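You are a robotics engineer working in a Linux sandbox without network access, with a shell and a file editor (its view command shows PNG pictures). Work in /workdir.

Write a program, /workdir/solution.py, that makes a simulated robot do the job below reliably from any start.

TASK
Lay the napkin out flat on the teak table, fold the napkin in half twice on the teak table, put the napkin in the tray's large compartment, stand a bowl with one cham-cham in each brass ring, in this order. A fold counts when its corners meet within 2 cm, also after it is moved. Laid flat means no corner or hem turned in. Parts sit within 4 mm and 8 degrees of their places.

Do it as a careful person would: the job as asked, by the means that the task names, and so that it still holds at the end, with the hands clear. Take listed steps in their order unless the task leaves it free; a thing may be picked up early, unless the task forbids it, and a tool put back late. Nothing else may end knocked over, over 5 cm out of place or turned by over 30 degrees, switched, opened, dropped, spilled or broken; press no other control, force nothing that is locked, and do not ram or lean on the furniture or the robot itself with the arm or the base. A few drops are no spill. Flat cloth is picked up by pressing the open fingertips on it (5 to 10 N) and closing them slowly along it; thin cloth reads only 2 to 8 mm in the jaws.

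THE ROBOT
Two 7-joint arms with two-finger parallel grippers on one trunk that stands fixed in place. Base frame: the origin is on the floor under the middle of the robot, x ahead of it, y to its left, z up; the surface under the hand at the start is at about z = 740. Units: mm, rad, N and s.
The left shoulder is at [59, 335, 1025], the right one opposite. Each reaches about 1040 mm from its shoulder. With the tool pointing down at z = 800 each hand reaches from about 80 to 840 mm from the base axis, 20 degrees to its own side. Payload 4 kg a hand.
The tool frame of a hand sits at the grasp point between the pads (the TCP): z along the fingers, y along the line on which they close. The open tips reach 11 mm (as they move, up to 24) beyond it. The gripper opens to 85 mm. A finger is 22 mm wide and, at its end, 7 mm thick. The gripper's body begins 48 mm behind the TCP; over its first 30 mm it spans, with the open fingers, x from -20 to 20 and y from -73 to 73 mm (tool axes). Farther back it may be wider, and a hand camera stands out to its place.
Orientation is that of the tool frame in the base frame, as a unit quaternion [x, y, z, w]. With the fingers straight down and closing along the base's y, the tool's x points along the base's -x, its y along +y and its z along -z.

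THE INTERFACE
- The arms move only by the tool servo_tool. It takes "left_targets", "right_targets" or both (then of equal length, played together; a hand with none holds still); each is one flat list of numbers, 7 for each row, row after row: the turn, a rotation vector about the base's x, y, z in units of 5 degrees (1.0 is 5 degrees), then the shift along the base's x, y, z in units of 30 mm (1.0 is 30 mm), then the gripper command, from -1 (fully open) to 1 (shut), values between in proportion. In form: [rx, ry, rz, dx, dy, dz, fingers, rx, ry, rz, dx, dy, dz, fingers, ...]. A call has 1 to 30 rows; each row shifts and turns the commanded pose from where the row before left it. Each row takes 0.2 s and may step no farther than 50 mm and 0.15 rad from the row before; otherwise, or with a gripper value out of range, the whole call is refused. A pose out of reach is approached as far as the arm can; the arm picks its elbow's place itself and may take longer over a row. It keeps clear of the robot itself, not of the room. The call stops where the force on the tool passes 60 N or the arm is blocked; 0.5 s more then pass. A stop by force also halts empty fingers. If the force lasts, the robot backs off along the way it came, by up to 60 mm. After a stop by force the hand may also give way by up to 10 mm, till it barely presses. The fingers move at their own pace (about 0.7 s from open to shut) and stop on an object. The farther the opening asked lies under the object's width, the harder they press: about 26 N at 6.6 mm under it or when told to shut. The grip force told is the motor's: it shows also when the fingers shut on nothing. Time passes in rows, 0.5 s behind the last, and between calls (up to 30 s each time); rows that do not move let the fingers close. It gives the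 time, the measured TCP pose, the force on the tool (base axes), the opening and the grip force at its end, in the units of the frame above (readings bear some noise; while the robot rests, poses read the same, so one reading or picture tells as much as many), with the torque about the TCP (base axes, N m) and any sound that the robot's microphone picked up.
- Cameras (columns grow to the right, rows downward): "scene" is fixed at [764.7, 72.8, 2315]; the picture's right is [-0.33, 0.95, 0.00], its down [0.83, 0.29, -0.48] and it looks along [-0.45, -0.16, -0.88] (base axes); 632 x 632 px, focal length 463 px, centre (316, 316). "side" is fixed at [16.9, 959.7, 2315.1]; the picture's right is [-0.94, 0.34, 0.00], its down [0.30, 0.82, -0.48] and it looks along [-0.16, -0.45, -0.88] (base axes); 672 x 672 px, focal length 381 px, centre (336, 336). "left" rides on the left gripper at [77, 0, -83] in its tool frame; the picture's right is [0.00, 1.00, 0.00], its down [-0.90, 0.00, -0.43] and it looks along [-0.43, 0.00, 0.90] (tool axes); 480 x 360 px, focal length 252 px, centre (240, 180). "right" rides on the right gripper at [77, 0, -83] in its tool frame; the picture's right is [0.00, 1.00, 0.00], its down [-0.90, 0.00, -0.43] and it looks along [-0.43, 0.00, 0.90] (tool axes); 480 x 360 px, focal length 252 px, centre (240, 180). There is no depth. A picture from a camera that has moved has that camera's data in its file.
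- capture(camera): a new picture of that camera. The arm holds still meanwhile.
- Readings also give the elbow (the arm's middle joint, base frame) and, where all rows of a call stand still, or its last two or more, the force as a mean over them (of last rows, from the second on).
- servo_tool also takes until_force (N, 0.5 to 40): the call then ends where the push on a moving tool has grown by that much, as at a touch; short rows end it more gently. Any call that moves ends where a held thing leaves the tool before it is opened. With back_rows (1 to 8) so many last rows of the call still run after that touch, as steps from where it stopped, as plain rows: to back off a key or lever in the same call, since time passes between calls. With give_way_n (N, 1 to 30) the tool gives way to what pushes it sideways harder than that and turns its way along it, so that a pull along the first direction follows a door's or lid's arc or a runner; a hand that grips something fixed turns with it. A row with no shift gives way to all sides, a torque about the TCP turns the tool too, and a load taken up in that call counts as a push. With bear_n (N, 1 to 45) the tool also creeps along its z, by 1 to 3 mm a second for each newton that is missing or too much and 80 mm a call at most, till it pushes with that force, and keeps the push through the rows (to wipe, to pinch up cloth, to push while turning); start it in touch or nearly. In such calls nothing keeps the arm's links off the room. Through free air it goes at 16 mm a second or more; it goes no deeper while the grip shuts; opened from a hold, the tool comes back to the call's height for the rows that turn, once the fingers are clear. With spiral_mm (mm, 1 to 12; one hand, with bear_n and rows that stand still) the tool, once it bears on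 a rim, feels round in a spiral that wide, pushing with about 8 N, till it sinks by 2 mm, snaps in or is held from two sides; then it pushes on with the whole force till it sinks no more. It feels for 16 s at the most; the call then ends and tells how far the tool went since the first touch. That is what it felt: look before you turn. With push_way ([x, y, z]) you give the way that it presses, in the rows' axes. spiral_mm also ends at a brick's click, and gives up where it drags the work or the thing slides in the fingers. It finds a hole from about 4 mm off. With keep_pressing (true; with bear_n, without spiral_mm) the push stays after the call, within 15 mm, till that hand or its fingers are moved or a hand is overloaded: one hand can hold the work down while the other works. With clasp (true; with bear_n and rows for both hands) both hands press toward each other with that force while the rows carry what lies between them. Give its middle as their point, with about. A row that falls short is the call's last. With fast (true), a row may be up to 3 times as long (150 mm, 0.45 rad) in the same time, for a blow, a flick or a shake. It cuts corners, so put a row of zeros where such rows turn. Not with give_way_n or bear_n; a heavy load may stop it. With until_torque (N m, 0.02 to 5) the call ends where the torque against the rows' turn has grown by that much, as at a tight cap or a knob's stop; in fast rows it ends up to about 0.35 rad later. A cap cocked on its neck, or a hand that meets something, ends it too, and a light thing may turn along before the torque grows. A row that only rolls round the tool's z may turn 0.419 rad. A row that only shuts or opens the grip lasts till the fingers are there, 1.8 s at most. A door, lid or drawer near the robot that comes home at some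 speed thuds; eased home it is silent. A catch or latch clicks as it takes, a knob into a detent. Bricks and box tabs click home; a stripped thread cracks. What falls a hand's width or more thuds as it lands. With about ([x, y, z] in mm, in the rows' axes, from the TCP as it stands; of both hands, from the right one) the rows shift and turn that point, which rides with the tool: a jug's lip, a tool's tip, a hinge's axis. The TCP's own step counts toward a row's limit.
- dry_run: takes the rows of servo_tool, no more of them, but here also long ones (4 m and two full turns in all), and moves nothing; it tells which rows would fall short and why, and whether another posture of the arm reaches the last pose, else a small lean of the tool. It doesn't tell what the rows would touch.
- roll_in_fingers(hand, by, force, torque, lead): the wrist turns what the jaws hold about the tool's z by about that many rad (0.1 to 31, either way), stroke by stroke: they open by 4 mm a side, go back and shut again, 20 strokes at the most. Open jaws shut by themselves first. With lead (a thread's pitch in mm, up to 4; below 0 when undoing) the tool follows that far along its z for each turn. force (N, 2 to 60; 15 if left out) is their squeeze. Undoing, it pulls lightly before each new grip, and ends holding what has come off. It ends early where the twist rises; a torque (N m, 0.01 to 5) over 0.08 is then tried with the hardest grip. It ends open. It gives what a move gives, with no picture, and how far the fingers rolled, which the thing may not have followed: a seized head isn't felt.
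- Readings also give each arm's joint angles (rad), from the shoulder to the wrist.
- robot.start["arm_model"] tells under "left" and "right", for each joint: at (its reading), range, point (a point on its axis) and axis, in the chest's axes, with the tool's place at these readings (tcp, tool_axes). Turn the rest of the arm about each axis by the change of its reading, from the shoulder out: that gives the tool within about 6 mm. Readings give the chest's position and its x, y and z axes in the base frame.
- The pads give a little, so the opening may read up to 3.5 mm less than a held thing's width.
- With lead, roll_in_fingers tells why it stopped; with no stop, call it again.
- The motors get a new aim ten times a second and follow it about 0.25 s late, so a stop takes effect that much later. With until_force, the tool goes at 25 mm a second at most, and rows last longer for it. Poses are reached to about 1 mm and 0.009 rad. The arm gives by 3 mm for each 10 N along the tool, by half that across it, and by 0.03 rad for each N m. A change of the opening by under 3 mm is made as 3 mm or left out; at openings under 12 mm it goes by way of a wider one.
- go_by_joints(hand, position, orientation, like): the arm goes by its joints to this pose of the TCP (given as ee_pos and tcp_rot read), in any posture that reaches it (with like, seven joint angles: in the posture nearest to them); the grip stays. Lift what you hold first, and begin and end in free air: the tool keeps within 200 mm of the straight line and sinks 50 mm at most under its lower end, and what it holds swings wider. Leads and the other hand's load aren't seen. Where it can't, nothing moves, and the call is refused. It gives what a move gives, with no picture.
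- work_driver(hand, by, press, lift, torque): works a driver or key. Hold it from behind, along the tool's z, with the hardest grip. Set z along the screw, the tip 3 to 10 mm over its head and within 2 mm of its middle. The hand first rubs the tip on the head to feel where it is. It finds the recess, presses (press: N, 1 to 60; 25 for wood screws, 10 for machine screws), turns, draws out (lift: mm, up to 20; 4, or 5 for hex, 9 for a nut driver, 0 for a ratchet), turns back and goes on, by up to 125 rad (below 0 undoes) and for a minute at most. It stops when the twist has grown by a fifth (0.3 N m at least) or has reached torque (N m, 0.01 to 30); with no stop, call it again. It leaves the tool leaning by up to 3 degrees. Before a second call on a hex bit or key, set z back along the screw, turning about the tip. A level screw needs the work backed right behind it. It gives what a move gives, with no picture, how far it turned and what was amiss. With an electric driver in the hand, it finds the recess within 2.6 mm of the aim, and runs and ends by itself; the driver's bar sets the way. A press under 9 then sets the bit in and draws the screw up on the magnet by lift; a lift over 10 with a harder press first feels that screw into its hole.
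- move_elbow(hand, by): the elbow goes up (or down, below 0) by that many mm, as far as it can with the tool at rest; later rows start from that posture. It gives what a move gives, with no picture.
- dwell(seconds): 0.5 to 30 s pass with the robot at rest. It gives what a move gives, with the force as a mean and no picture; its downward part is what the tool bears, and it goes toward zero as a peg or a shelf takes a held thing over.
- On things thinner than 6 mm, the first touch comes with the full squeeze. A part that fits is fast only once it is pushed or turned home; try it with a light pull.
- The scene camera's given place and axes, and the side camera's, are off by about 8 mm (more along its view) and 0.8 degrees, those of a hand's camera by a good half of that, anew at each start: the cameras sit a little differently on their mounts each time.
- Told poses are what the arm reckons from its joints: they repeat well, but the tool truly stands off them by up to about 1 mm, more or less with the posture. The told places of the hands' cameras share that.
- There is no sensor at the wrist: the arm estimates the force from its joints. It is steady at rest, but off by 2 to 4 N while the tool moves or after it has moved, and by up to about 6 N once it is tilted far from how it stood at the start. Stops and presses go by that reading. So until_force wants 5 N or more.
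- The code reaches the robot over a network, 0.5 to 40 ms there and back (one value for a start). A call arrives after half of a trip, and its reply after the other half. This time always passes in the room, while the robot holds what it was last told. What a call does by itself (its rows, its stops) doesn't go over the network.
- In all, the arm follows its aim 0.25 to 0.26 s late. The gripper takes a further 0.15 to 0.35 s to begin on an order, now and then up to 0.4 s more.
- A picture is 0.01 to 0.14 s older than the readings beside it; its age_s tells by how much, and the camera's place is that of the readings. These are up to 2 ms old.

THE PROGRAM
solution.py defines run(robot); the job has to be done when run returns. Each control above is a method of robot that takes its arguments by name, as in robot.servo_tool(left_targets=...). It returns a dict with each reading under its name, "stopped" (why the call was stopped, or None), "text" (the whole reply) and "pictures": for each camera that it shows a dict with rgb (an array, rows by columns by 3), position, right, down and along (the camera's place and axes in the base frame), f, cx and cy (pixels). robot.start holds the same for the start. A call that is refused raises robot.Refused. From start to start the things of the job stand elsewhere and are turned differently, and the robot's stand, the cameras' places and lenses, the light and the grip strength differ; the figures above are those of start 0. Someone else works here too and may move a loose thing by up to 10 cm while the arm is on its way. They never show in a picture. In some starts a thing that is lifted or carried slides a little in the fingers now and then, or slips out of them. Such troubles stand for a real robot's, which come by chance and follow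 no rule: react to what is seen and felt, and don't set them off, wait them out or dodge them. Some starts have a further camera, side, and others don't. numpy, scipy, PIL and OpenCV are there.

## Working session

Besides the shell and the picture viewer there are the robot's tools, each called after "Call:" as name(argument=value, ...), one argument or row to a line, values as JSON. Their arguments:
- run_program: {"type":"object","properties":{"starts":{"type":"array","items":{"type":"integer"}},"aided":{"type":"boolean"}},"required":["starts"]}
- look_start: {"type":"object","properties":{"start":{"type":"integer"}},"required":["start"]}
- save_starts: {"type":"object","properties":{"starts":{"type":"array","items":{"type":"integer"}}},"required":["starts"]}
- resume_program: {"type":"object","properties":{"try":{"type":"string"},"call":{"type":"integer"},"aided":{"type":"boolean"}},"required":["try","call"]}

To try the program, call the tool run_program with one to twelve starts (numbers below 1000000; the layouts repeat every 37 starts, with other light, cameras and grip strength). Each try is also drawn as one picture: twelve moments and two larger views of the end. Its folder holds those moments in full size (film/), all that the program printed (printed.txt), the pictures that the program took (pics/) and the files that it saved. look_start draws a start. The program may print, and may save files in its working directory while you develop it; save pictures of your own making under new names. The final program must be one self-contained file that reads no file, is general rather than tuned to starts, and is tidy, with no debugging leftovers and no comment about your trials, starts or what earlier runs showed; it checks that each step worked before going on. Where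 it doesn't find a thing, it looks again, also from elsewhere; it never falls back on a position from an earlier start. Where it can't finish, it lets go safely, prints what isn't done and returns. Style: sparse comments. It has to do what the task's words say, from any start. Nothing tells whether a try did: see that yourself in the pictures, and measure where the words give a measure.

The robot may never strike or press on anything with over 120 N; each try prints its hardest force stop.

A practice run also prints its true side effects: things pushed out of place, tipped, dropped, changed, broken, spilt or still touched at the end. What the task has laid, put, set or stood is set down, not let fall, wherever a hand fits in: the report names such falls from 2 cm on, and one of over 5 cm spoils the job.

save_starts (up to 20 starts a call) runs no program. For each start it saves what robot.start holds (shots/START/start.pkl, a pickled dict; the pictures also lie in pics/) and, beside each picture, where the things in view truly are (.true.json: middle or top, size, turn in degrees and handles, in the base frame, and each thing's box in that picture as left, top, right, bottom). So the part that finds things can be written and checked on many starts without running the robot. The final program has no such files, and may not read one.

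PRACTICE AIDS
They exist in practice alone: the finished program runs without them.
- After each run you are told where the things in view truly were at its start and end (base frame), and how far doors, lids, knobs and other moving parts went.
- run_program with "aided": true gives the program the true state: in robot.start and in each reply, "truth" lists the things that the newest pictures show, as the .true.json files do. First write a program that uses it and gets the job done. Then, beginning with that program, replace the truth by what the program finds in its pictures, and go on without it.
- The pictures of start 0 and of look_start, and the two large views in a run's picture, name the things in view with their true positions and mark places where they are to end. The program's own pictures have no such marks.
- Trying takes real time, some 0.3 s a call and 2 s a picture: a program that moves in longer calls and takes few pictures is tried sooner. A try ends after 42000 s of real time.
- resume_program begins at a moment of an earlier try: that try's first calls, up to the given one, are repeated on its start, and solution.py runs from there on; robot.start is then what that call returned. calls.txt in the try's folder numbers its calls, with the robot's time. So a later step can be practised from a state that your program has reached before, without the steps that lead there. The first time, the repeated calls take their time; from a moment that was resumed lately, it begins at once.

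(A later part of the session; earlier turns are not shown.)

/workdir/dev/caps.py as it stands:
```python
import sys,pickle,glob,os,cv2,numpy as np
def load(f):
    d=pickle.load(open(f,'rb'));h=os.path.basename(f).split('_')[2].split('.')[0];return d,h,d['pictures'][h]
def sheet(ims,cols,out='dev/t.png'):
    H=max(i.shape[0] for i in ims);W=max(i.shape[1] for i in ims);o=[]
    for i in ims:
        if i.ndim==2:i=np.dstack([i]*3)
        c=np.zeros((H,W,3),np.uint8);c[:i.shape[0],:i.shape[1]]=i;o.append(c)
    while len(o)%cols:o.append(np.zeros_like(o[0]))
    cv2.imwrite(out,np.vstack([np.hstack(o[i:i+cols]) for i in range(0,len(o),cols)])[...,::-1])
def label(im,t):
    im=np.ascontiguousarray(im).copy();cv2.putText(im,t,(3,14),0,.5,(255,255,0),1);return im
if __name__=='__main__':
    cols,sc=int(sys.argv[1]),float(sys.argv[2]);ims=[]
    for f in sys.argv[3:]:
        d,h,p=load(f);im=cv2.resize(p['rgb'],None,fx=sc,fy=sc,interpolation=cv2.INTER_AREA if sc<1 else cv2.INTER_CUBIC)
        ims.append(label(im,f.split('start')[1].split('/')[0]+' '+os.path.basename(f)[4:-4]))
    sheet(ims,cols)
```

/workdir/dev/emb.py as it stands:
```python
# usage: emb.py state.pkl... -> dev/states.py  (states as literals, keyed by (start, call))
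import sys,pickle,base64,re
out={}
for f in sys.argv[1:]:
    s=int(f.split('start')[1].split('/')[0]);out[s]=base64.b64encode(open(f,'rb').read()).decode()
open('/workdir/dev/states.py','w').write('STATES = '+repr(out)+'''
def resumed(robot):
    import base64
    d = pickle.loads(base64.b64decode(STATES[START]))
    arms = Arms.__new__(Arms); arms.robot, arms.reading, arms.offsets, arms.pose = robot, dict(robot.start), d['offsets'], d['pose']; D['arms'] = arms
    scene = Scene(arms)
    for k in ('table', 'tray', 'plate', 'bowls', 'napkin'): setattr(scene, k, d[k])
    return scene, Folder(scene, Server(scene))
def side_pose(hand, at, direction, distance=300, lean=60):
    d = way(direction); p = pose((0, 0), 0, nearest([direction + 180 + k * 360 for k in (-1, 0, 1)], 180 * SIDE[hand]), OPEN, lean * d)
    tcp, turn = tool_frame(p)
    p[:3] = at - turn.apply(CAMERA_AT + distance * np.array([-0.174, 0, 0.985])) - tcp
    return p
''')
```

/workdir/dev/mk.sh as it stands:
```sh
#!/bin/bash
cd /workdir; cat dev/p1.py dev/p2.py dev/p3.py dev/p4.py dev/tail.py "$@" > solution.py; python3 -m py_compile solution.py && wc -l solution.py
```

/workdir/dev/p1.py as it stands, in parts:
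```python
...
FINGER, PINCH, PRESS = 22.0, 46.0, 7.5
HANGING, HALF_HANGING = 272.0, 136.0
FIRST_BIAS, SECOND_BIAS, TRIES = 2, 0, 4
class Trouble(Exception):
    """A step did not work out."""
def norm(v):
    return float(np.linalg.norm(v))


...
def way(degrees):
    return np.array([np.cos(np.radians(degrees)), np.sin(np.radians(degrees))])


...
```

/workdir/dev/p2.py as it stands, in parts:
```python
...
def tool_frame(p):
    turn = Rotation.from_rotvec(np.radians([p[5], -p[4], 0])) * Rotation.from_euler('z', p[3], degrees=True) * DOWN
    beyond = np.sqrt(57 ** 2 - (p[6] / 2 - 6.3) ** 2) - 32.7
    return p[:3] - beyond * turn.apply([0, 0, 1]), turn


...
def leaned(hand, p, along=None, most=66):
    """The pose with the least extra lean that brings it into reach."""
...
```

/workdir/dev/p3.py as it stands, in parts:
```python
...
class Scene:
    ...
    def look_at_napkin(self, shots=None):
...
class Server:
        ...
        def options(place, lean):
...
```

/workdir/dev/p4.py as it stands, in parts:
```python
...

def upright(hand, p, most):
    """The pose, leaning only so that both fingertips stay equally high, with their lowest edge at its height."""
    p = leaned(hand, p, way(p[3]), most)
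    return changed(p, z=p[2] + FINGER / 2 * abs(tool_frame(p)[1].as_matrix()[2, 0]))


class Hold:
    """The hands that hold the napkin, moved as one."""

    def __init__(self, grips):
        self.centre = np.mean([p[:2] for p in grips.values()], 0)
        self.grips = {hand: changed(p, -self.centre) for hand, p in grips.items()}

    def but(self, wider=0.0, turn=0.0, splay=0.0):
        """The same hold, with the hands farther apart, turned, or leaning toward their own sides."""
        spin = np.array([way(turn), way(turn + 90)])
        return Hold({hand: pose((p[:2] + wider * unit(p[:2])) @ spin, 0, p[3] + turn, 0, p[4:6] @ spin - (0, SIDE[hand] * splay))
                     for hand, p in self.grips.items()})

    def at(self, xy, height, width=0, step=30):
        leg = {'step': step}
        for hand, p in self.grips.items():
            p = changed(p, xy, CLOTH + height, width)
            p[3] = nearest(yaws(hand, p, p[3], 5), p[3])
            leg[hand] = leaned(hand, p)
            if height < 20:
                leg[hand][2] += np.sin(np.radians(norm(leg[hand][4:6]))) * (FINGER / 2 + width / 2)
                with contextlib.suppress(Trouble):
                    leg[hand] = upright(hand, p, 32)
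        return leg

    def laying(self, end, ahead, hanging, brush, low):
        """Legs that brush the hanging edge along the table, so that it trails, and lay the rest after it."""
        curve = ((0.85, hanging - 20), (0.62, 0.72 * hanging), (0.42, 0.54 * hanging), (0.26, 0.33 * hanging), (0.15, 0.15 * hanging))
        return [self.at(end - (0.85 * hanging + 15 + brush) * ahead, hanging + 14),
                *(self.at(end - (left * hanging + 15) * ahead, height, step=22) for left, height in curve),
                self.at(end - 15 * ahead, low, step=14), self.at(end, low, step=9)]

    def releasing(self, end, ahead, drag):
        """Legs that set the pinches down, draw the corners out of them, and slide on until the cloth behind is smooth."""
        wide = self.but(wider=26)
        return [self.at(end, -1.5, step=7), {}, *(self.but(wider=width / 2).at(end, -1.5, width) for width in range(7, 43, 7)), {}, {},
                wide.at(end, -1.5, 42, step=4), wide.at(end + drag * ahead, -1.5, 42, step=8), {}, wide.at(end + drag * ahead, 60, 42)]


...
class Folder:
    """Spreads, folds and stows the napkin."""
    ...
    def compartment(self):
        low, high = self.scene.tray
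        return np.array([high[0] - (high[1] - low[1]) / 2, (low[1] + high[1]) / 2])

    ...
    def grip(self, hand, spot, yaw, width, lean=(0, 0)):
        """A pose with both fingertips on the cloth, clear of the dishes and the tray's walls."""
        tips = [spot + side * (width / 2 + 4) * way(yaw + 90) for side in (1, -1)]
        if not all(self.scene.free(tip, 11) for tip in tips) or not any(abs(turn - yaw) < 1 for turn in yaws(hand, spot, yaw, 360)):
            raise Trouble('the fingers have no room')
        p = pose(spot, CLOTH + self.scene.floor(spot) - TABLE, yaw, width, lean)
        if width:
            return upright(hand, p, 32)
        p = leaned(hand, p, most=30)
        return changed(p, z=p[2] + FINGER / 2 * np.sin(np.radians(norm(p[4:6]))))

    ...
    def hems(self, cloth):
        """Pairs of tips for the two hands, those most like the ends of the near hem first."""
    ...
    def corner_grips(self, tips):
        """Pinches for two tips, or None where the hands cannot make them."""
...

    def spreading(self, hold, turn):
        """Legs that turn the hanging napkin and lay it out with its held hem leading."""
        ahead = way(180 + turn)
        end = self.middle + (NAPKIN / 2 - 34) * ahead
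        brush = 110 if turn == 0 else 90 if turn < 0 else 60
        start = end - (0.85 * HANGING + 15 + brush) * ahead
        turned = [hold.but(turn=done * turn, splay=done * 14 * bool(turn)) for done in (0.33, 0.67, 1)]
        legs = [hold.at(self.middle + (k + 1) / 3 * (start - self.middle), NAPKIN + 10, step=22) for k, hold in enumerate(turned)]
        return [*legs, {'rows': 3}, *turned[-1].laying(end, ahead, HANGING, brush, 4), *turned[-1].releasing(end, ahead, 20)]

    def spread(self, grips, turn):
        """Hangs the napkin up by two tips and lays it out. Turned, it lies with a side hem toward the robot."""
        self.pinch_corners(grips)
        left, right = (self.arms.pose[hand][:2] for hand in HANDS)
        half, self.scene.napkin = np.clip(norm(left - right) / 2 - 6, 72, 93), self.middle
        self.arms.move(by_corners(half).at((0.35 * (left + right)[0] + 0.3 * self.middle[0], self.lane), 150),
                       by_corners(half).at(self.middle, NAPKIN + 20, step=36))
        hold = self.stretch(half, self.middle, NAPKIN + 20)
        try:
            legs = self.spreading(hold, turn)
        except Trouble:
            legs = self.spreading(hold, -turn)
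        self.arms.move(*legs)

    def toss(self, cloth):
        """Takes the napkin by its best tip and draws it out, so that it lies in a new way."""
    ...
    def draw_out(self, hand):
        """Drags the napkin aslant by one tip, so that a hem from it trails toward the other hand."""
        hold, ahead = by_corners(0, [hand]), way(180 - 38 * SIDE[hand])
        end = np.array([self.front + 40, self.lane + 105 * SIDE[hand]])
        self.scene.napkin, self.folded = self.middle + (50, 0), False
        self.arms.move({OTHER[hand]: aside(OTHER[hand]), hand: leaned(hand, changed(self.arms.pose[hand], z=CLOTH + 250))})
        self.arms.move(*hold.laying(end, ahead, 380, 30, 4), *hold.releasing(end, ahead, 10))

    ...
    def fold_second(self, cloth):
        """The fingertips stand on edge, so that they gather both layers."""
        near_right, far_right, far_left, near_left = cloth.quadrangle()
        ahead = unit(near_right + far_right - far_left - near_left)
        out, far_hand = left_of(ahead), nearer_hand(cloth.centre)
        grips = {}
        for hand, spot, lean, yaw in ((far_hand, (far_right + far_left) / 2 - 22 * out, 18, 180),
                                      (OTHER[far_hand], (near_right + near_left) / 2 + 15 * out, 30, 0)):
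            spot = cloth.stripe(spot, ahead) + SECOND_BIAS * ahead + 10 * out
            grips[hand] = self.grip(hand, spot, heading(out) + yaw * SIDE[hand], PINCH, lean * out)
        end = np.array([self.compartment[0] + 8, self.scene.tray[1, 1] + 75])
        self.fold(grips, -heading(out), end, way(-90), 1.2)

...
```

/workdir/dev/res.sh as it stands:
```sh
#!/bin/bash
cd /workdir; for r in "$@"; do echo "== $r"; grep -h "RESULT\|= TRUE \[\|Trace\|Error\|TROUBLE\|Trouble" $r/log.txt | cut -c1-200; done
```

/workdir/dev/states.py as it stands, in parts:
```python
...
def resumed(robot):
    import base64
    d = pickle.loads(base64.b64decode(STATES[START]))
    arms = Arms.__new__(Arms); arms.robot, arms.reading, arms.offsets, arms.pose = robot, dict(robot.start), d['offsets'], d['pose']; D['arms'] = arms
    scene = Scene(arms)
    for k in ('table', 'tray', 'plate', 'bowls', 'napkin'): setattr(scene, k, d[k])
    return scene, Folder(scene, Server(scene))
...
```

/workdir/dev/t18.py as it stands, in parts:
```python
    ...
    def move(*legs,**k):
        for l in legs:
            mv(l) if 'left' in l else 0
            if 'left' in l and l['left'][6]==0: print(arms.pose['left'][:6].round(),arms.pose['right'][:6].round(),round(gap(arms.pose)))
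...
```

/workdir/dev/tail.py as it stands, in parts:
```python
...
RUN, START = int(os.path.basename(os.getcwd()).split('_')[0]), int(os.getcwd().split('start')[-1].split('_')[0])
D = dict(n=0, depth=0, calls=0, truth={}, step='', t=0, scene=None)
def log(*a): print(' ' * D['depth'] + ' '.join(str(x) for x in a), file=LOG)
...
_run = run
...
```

```bash
cd /workdir && python3 - <<'E'
s=open('dev/p4.py').read()
s=s.replace("""            if height < 20:
                leg[hand][2] += np.sin(np.radians(norm(leg[hand][4:6]))) * (FINGER / 2 + width / 2)
                with contextlib.suppress(Trouble):
                    leg[hand] = upright(hand, p, 32)
""","""            leg[hand][2] += FINGER / 2 * np.sin(np.radians(norm(leg[hand][4:6]))) + width / 2 * abs(tool_frame(leg[hand])[1].as_matrix()[2, 1])
            if height < 10:
                with contextlib.suppress(Trouble):
                    leg[hand] = upright(hand, p)
""")
s=s.replace("def upright(hand, p, most):","def upright(hand, p):").replace("p = leaned(hand, p, way(p[3]), most)","p = leaned(hand, p, way(p[3]), 2 * int(20 - norm(p[4:6]) / 2))").replace("return upright(hand, p, 32)","return upright(hand, p)")
s=s.replace("np.array([self.compartment[0] + 8, self.scene.tray[1, 1] + 75])","np.array([min(self.compartment[0] + 8, 645), self.scene.tray[1, 1] + 75])")
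s=s.replace("ahead, 380, 30, 4)","ahead, 330, 60, 4)")
open('dev/p4.py','w').write(s)
E
python3 dev/t17.py | tail -4; cat > dev/x11.py <<'E'
def trial(robot):
    scene, f = resumed(robot); arms = scene.arms
    V = (RUN - 42) % 3; D['tag'] = f' V{V}'
    cloth = scene.look_at_napkin()
    _s = f.stretch
    def hung():
        rep = robot.r.capture(camera='scene'); D['calls'] += 1
        c = np.array([t for t in rep['truth'] if t['name'] == 'napkin'][0]['own_corners']); log('RESULT hung', (c - [*f.middle, 740]).round().astype(int).tolist())
    def stretch(half, xy, h):
        hold = _s(half, xy, h); arms.move(hold.but(wider=-3 * (V > 0)).at(xy, h + 30 * (V > 0))); hung()
        if V:
            d = [None, np.array([90, 0, 0]), np.array([0, 0, 110])][V] / 30
            rows = [x for k in (0.5, -1, 1, -1, 1, -1, 1, -1, 0.5, 0, 0, 0, 0, 0, 0) for x in (0, 0, 0, *(float(v) for v in k * d), 1)]
            arms.reading.update(robot.servo_tool(left_targets=rows, right_targets=rows, fast=True)); hung()
        return hold
    f.stretch = stretch
    f.spread(f.corner_grips(f.hems(cloth)[0]), 0)
    scene.look_at_napkin()
E
python3 dev/emb.py runs/033_start466/state_33_spread.pkl runs/033_start454/state_54_spread.pkl; dev/mk.sh dev/states.py dev/x11.py
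```

```text
[683   8] s0 g178 l30/0|sR g178 l39/14|sL g178 l35/14|dL g218 l36/0|dR g218 l36/0|f1 g126 l2/0|f2 g119 l30/30|st g220 l8/7
[683 208] s0 g178 l40/0|sR g153 l22/14|sL g171 l59/26|dL g224 l22/0|dR g209 l56/0|f1 g126 l14/0|f2 g122 l37/30|st g212 l8/7
[683 308] s0 g186 l50/0|sR g159 l32/32|sL g159 l32/32|dL g237 l18/0|dR X the right hand's reach|f1 g130 l23/2|f2 g128 l50/30|st g225 l7/7
[ 733 -142] s0 g178 l46/0|sR g161 l65/40|sL g150 l29/14|dL g213 l58/0|dR g222 l32/0|f1 g126 l18/0|f2 g112 l34/30|st g223 l8/7
1414 solution.py
```

Call:
resume_program(
  try="033_start466",
  call=33,
  aided=true,
)

```text
start 466: the program ran to its end; ended at 104 s after 25 calls; force stops 0; side effects: none; picture: runs/042_start466/film.png
truly, at the start (base frame, mm): napkin middle [686.0, -104.0, 767.0], its own corners [[774.0, -157.0, 741.0], [722.0, -62.0, 740.0], [677.0, -6.0, 741.0], [586.0, -186.0, 748.0]], 24% lying open; teak table top [733.0, -142.0, 740.0], turned 90.0 degrees; tray's large compartment top [684.0, -450.0, 744.0], turned 90.0 degrees; steel katori bowl middle [515.0, 267.0, 754.0], turned -65.0 degrees; coconut cham-cham middle [675.0, 169.0, 755.0], turned -162.0 degrees; steel katori bowl middle [504.0, 80.0, 754.0], turned 83.0 degrees; coconut cham-cham middle [692.0, 117.0, 755.0], turned -162.0 degrees; sweets plate middle [684.0, 143.0, 748.0], turned 108.0 degrees; teal tray middle [633.0, -450.0, 749.0], turned -90.0 degrees; large brass crown middle [655.0, 455.0, 747.0], turned -90.0 degrees
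truly, at the end (base frame, mm): napkin middle [618.0, -135.0, 742.0], its own corners [[471.0, -303.0, 741.0], [771.0, -278.0, 741.0], [764.0, 30.0, 746.0], [466.0, 5.0, 741.0]], 94% lying open; teak table top [733.0, -142.0, 740.0], turned 90.0 degrees; tray's large compartment top [684.0, -450.0, 744.0], turned 90.0 degrees; steel katori bowl middle [515.0, 267.0, 754.0], turned -65.0 degrees; coconut cham-cham middle [675.0, 169.0, 755.0], turned -162.0 degrees; steel katori bowl middle [504.0, 80.0, 754.0], turned 83.0 degrees; coconut cham-cham middle [692.0, 117.0, 755.0], turned -162.0 degrees; teal tray middle [633.0, -450.0, 749.0], turned -90.0 degrees; sweets plate middle [684.0, 143.0, 748.0], turned 108.0 degrees
```

Call:
resume_program(
  try="033_start466",
  call=33,
  aided=true,
)

```text
start 466: the program ran to its end; ended at 89 s after 21 calls; force stops 0; side effects: gu napkin is still touched; picture: runs/043_start466/film.png
truly, at the start (base frame, mm): napkin middle [686.0, -104.0, 767.0], its own corners [[774.0, -157.0, 741.0], [722.0, -62.0, 740.0], [677.0, -6.0, 741.0], [586.0, -186.0, 748.0]], 24% lying open; teak table top [733.0, -142.0, 740.0], turned 90.0 degrees; tray's large compartment top [684.0, -450.0, 744.0], turned 90.0 degrees; steel katori bowl middle [515.0, 267.0, 754.0], turned -65.0 degrees; coconut cham-cham middle [675.0, 169.0, 755.0], turned -162.0 degrees; steel katori bowl middle [504.0, 80.0, 754.0], turned 83.0 degrees; coconut cham-cham middle [692.0, 117.0, 755.0], turned -162.0 degrees; sweets plate middle [684.0, 143.0, 748.0], turned 108.0 degrees; teal tray middle [633.0, -450.0, 749.0], turned -90.0 degrees; large brass crown middle [655.0, 455.0, 747.0], turned -90.0 degrees
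truly, at the end (base frame, mm): napkin middle [733.0, -140.0, 982.0], its own corners [[678.0, -269.0, 1073.0], [700.0, -253.0, 834.0], [735.0, 24.0, 854.0], [701.0, -42.0, 1069.0]], 20% lying open; teak table top [733.0, -142.0, 740.0], turned 90.0 degrees; tray's large compartment top [684.0, -450.0, 744.0], turned 90.0 degrees; steel katori bowl middle [515.0, 267.0, 754.0], turned -65.0 degrees; coconut cham-cham middle [675.0, 169.0, 755.0], turned -162.0 degrees; steel katori bowl middle [504.0, 80.0, 754.0], turned 83.0 degrees; coconut cham-cham middle [692.0, 117.0, 755.0], turned -162.0 degrees; sweets plate middle [684.0, 143.0, 748.0], turned 108.0 degrees; teal tray middle [633.0, -450.0, 749.0], turned -90.0 degrees
EXC Trouble('a hand fell short')
```

Call:
resume_program(
  try="033_start466",
  call=33,
  aided=true,
)

```text
start 466: the program ran to its end; ended at 126 s after 26 calls; force stops 0; side effects: none; picture: runs/044_start466/film.png
truly, at the start (base frame, mm): napkin middle [686.0, -104.0, 767.0], its own corners [[774.0, -157.0, 741.0], [722.0, -62.0, 740.0], [677.0, -6.0, 741.0], [586.0, -186.0, 748.0]], 24% lying open; teak table top [733.0, -142.0, 740.0], turned 90.0 degrees; tray's large compartment top [684.0, -450.0, 744.0], turned 90.0 degrees; steel katori bowl middle [515.0, 267.0, 754.0], turned -65.0 degrees; coconut cham-cham middle [675.0, 169.0, 755.0], turned -162.0 degrees; steel katori bowl middle [504.0, 80.0, 754.0], turned 83.0 degrees; coconut cham-cham middle [692.0, 117.0, 755.0], turned -162.0 degrees; sweets plate middle [684.0, 143.0, 748.0], turned 108.0 degrees; teal tray middle [633.0, -450.0, 749.0], turned -90.0 degrees; large brass crown middle [655.0, 455.0, 747.0], turned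 -90.0 degrees
truly, at the end (base frame, mm): napkin middle [609.0, -144.0, 746.0], its own corners [[473.0, -306.0, 741.0], [726.0, -220.0, 741.0], [722.0, -19.0, 744.0], [478.0, -3.0, 741.0]], 76% lying open; teak table top [733.0, -142.0, 740.0], turned 90.0 degrees; tray's large compartment top [684.0, -450.0, 744.0], turned 90.0 degrees; steel katori bowl middle [515.0, 267.0, 754.0], turned -65.0 degrees; coconut cham-cham middle [675.0, 169.0, 755.0], turned -162.0 degrees; steel katori bowl middle [504.0, 80.0, 754.0], turned 83.0 degrees; coconut cham-cham middle [692.0, 117.0, 755.0], turned -162.0 degrees; teal tray middle [633.0, -450.0, 749.0], turned -90.0 degrees; sweets plate middle [684.0, 143.0, 748.0], turned 108.0 degrees
```

Call:
resume_program(
  try="033_start454",
  call=54,
  aided=true,
)

```text
start 454: the program ran to its end; ended at 140 s after 26 calls; force stops 0; side effects: none; picture: runs/045_start454/film.png
truly, at the start (base frame, mm): napkin middle [405.0, -20.0, 762.0], its own corners [[484.0, -97.0, 741.0], [465.0, 8.0, 741.0], [429.0, 71.0, 746.0], [280.0, -63.0, 741.0]], 28% lying open; teak table top [533.0, -42.0, 740.0], turned 90.0 degrees; tray's large compartment top [484.0, -350.0, 744.0], turned 90.0 degrees; steel katori bowl middle [297.0, 330.0, 754.0], turned 173.0 degrees; coconut cham-cham middle [468.0, 271.0, 755.0], turned -164.0 degrees; steel katori bowl middle [323.0, 212.0, 754.0], turned -163.0 degrees; coconut cham-cham middle [484.0, 219.0, 755.0], turned -164.0 degrees; sweets plate middle [476.0, 245.0, 748.0], turned 106.0 degrees; chrome bezel middle [565.0, 522.0, 743.0], turned -90.0 degrees; large brass crown middle [455.0, 555.0, 747.0], turned -90.0 degrees; teal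 tray middle [433.0, -350.0, 749.0], turned -90.0 degrees; stove knob middle [655.0, 525.0, 751.0], turned -55.0 degrees
truly, at the end (base frame, mm): napkin middle [456.0, -60.0, 741.0], its own corners [[616.0, 95.0, 741.0], [301.0, 100.0, 741.0], [296.0, -215.0, 741.0], [579.0, -198.0, 741.0]], 98% lying open; teak table top [533.0, -42.0, 740.0], turned 90.0 degrees; tray's large compartment top [484.0, -350.0, 744.0], turned 90.0 degrees; steel katori bowl middle [297.0, 330.0, 754.0], turned 173.0 degrees; coconut cham-cham middle [468.0, 271.0, 755.0], turned -164.0 degrees; steel katori bowl middle [323.0, 212.0, 754.0], turned -163.0 degrees; coconut cham-cham middle [484.0, 219.0, 755.0], turned -164.0 degrees; teal tray middle [433.0, -350.0, 749.0], turned -90.0 degrees; sweets plate middle [476.0, 245.0, 748.0], turned 106.0 degrees
```

Call:
resume_program(
  try="033_start454",
  call=54,
  aided=true,
)

```text
start 454: the program ran to its end; ended at 144 s after 29 calls; force stops 0; side effects: none; picture: runs/046_start454/film.png
truly, at the start (base frame, mm): napkin middle [405.0, -20.0, 762.0], its own corners [[484.0, -97.0, 741.0], [465.0, 8.0, 741.0], [429.0, 71.0, 746.0], [280.0, -63.0, 741.0]], 28% lying open; teak table top [533.0, -42.0, 740.0], turned 90.0 degrees; tray's large compartment top [484.0, -350.0, 744.0], turned 90.0 degrees; steel katori bowl middle [297.0, 330.0, 754.0], turned 173.0 degrees; coconut cham-cham middle [468.0, 271.0, 755.0], turned -164.0 degrees; steel katori bowl middle [323.0, 212.0, 754.0], turned -163.0 degrees; coconut cham-cham middle [484.0, 219.0, 755.0], turned -164.0 degrees; sweets plate middle [476.0, 245.0, 748.0], turned 106.0 degrees; chrome bezel middle [565.0, 522.0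, 743.0], turned -90.0 degrees; large brass crown middle [455.0, 555.0, 747.0], turned -90.0 degrees; teal tray middle [433.0, -350.0, 749.0], turned -90.0 degrees; stove knob middle [655.0, 525.0, 751.0], turned -55.0 degrees
truly, at the end (base frame, mm): napkin middle [455.0, -60.0, 742.0], its own corners [[614.0, 95.0, 741.0], [300.0, 100.0, 741.0], [298.0, -216.0, 741.0], [567.0, -194.0, 741.0]], 97% lying open; teak table top [533.0, -42.0, 740.0], turned 90.0 degrees; tray's large compartment top [484.0, -350.0, 744.0], turned 90.0 degrees; steel katori bowl middle [297.0, 330.0, 754.0], turned 173.0 degrees; coconut cham-cham middle [468.0, 271.0, 755.0], turned -164.0 degrees; steel katori bowl middle [323.0, 212.0, 754.0], turned -163.0 degrees; coconut cham-cham middle [484.0, 219.0, 755.0], turned -164.0 degrees; sweets plate middle [476.0, 245.0, 748.0], turned 106.0 degrees; teal tray middle [433.0, -350.0, 749.0], turned -90.0 degrees
```

```bash
cd /workdir; dev/res.sh runs/04[2-6]*; python3 dev/cl.py 4 390 runs/042*/cloth_01.pkl runs/04[2-4]*/cloth_02.pkl runs/045*/cloth_01.pkl runs/04[56]*/cloth_02.pkl
```

```text
== runs/042_start466
= TRUE [[484, -292, 741], [720, -218, 742], [774, -17, 741], [497, -6, 741]] 0.75 771.0 meet [247, 208, 277, 286, 400, 308]
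 RESULT hung [[-12, -114, 320], [5, -109, 80], [80, 160, 98], [-9, 110, 314]]
= TRUE [[471, -303, 741], [771, -278, 741], [764, 30, 746], [466, 5, 741]] 0.94 754.0 meet [301, 308, 299, 308, 444, 416]
== runs/043_start466
= TRUE [[484, -292, 741], [720, -218, 742], [774, -17, 741], [497, -6, 741]] 0.75 771.0 meet [247, 208, 277, 286, 400, 308]
 RESULT hung [[-12, -112, 349], [3, -97, 107], [3, 185, 136], [-9, 114, 349]]
 RESULT hung [[29, -111, 348], [46, -97, 106], [49, 185, 136], [36, 115, 349]]
 TROUBLE a hand fell short
Traceback (most recent call last):
<run_path>.Trouble: a hand fell short
== runs/044_start466
= TRUE [[484, -292, 741], [720, -218, 742], [774, -17, 741], [497, -6, 741]] 0.75 771.0 meet [247, 208, 277, 286, 400, 308]
 RESULT hung [[-13, -106, 351], [9, -83, 108], [51, 141, 149], [-8, 103, 347]]
 RESULT hung [[-13, -106, 351], [7, -83, 109], [49, 142, 148], [-1, 97, 343]]
= TRUE [[473, -306, 741], [726, -220, 741], [722, -19, 744], [478, -3, 741]] 0.76 776.0 meet [267, 201, 245, 303, 380, 330]
== runs/045_start454
= TRUE [[579, 103, 741], [296, 91, 741], [299, -222, 741], [560, -186, 741]] 0.89 768.0 meet [283, 313, 263, 290, 429, 383]
 RESULT hung [[15, 149, 71], [-15, 107, 316], [-19, -108, 323], [1, -122, 74]]
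= TRUE [[616, 95, 741], [301, 100, 741], [296, -215, 741], [579, -198, 741]] 0.98 751.0 meet [315, 315, 284, 295, 446, 408]
== runs/046_start454
= TRUE [[579, 103, 741], [296, 91, 741], [299, -222, 741], [560, -186, 741]] 0.89 768.0 meet [283, 313, 263, 290, 429, 383]
 RESULT hung [[17, 145, 102], [-16, 108, 345], [-13, -119, 356], [-34, -122, 117]]
 RESULT hung [[22, 144, 103], [-16, 108, 346], [-13, -118, 356], [-21, -143, 113]]
= TRUE [[614, 95, 741], [300, 100, 741], [298, -216, 741], [567, -194, 741]] 0.97 755.0 meet [314, 316, 270, 293, 443, 397]
```

View /workdir/dev/t.png

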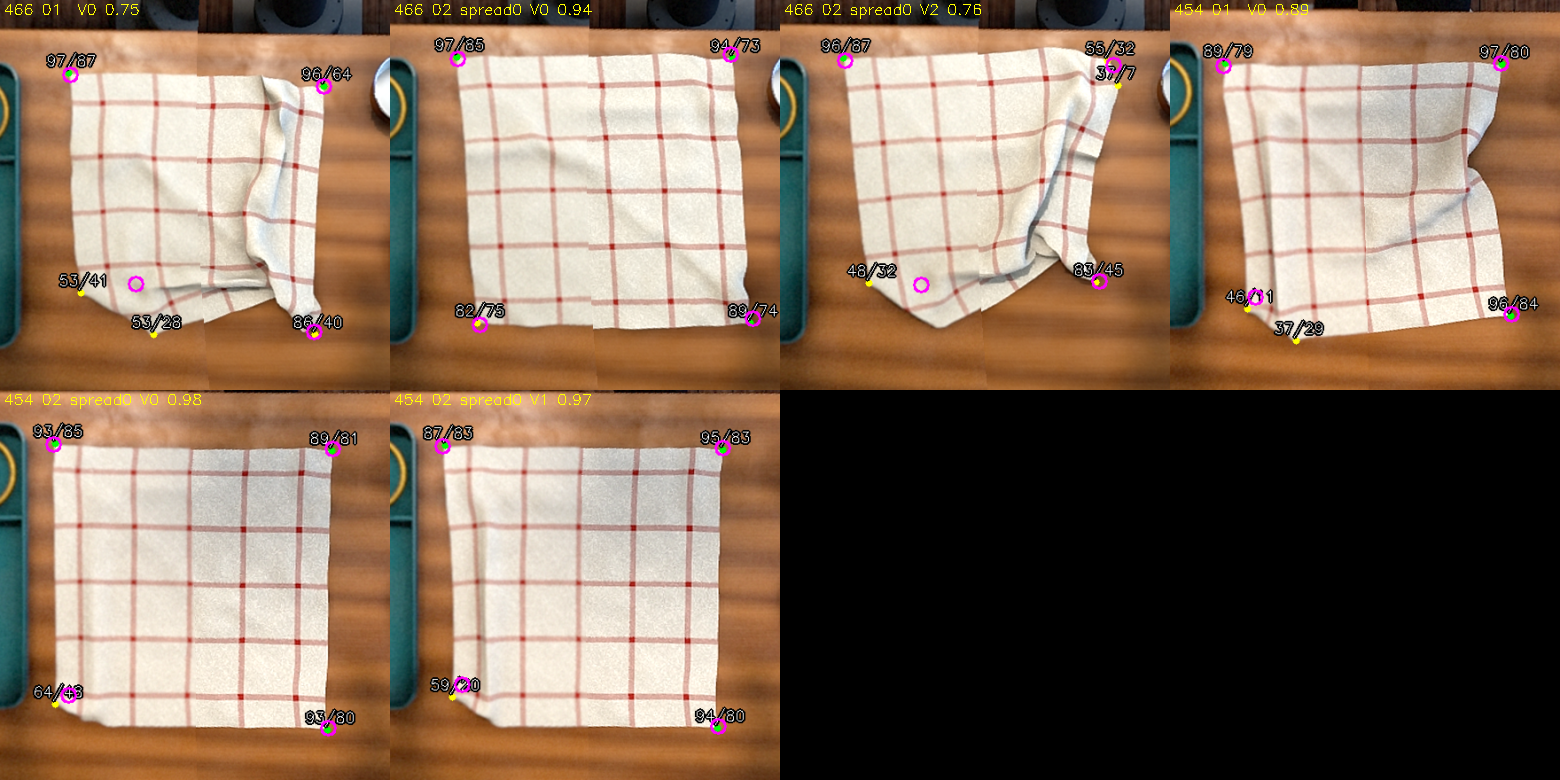

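```bash
cd /workdir && python3 - <<'E'
s=open('dev/p4.py').read()
s=s.replace('''    def spreading(self, hold, turn):''','''    def spreading(self, hold, turn, brush):''').replace("        brush = 110 if turn == 0 else 90 if turn < 0 else 60\n","")
s=s.replace('''        try:
            legs = self.spreading(hold, turn)
        except Trouble:
            legs = self.spreading(hold, -turn)
        self.arms.move(*legs)
''','''        ways = [(hold, side, brush) for side in (turn, -turn) for brush in (170, 130, 90, 60) if brush <= {0: 170, -90: 130, 90: 90}[side]]
        self.arms.move(*first_possible(self.spreading, ways))
''')
s=s.replace("self.arms.move(*hold.laying(end, ahead, 330, 60, 4), *hold.releasing(end, ahead, 10))","self.arms.move(*first_possible(hold.laying, [(end, ahead, hanging, 60, 4) for hanging in (330, 250, 170)]), *hold.releasing(end, ahead, 10))")
s=s.replace('''class Hold:''','''def first_possible(plan, options):
    for option in options[:-1]:
        with contextlib.suppress(Trouble):
            return plan(*option)
    return plan(*options[-1])


class Hold:''')
open('dev/p4.py','w').write(s)
E
sed -i 's/HANGING, HALF_HANGING = 272.0/HANGING, HALF_HANGING = 256.0/' dev/p1.py; python3 dev/t17.py | tail -5
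cat > dev/x7.py <<'E'
def trial(robot):
    global TRIES
    TRIES = 1
    _a = Folder.attempt
    def attempt(s, step, cloth):
        D['acts'] = D.get('acts', 0) + 1
        if D['acts'] > 7 and step.__name__ == 'open_up': raise Trouble('enough')
        return _a(s, step, cloth)
    Folder.attempt = attempt
    _run(robot)
E
dev/mk.sh dev/x7.py
```

```text
[683 -92] s0 g178 l42/0|sR g174 l53/14|sL g178 l28/14|dL g217 l46/0|dR g225 l28/0|f1 g126 l8/0|f2 g115 l30/30|st g227 l8/7
[683   8] s0 g178 l36/0|sR g178 l41/14|sL g178 l37/14|dL g218 l36/0|dR g218 l36/0|f1 g126 l2/0|f2 g119 l30/30|st g220 l8/7
[683 208] s0 g178 l48/0|sR g153 l24/14|sL g170 l61/26|dL g224 l22/0|dR g209 l56/0|f1 g126 l14/0|f2 g122 l37/30|st g212 l8/7
[683 308] s0 g186 l56/0|sR g158 l32/32|sL g166 l75/40|dL g237 l18/0|dR g210 l52/0|f1 g130 l23/2|f2 g128 l50/30|st g225 l7/7
[ 733 -142] s0 g178 l52/0|sR g160 l69/40|sL g150 l31/14|dL g213 l58/0|dR g222 l32/0|f1 g126 l18/0|f2 g112 l34/30|st g223 l8/7
1396 solution.py
```

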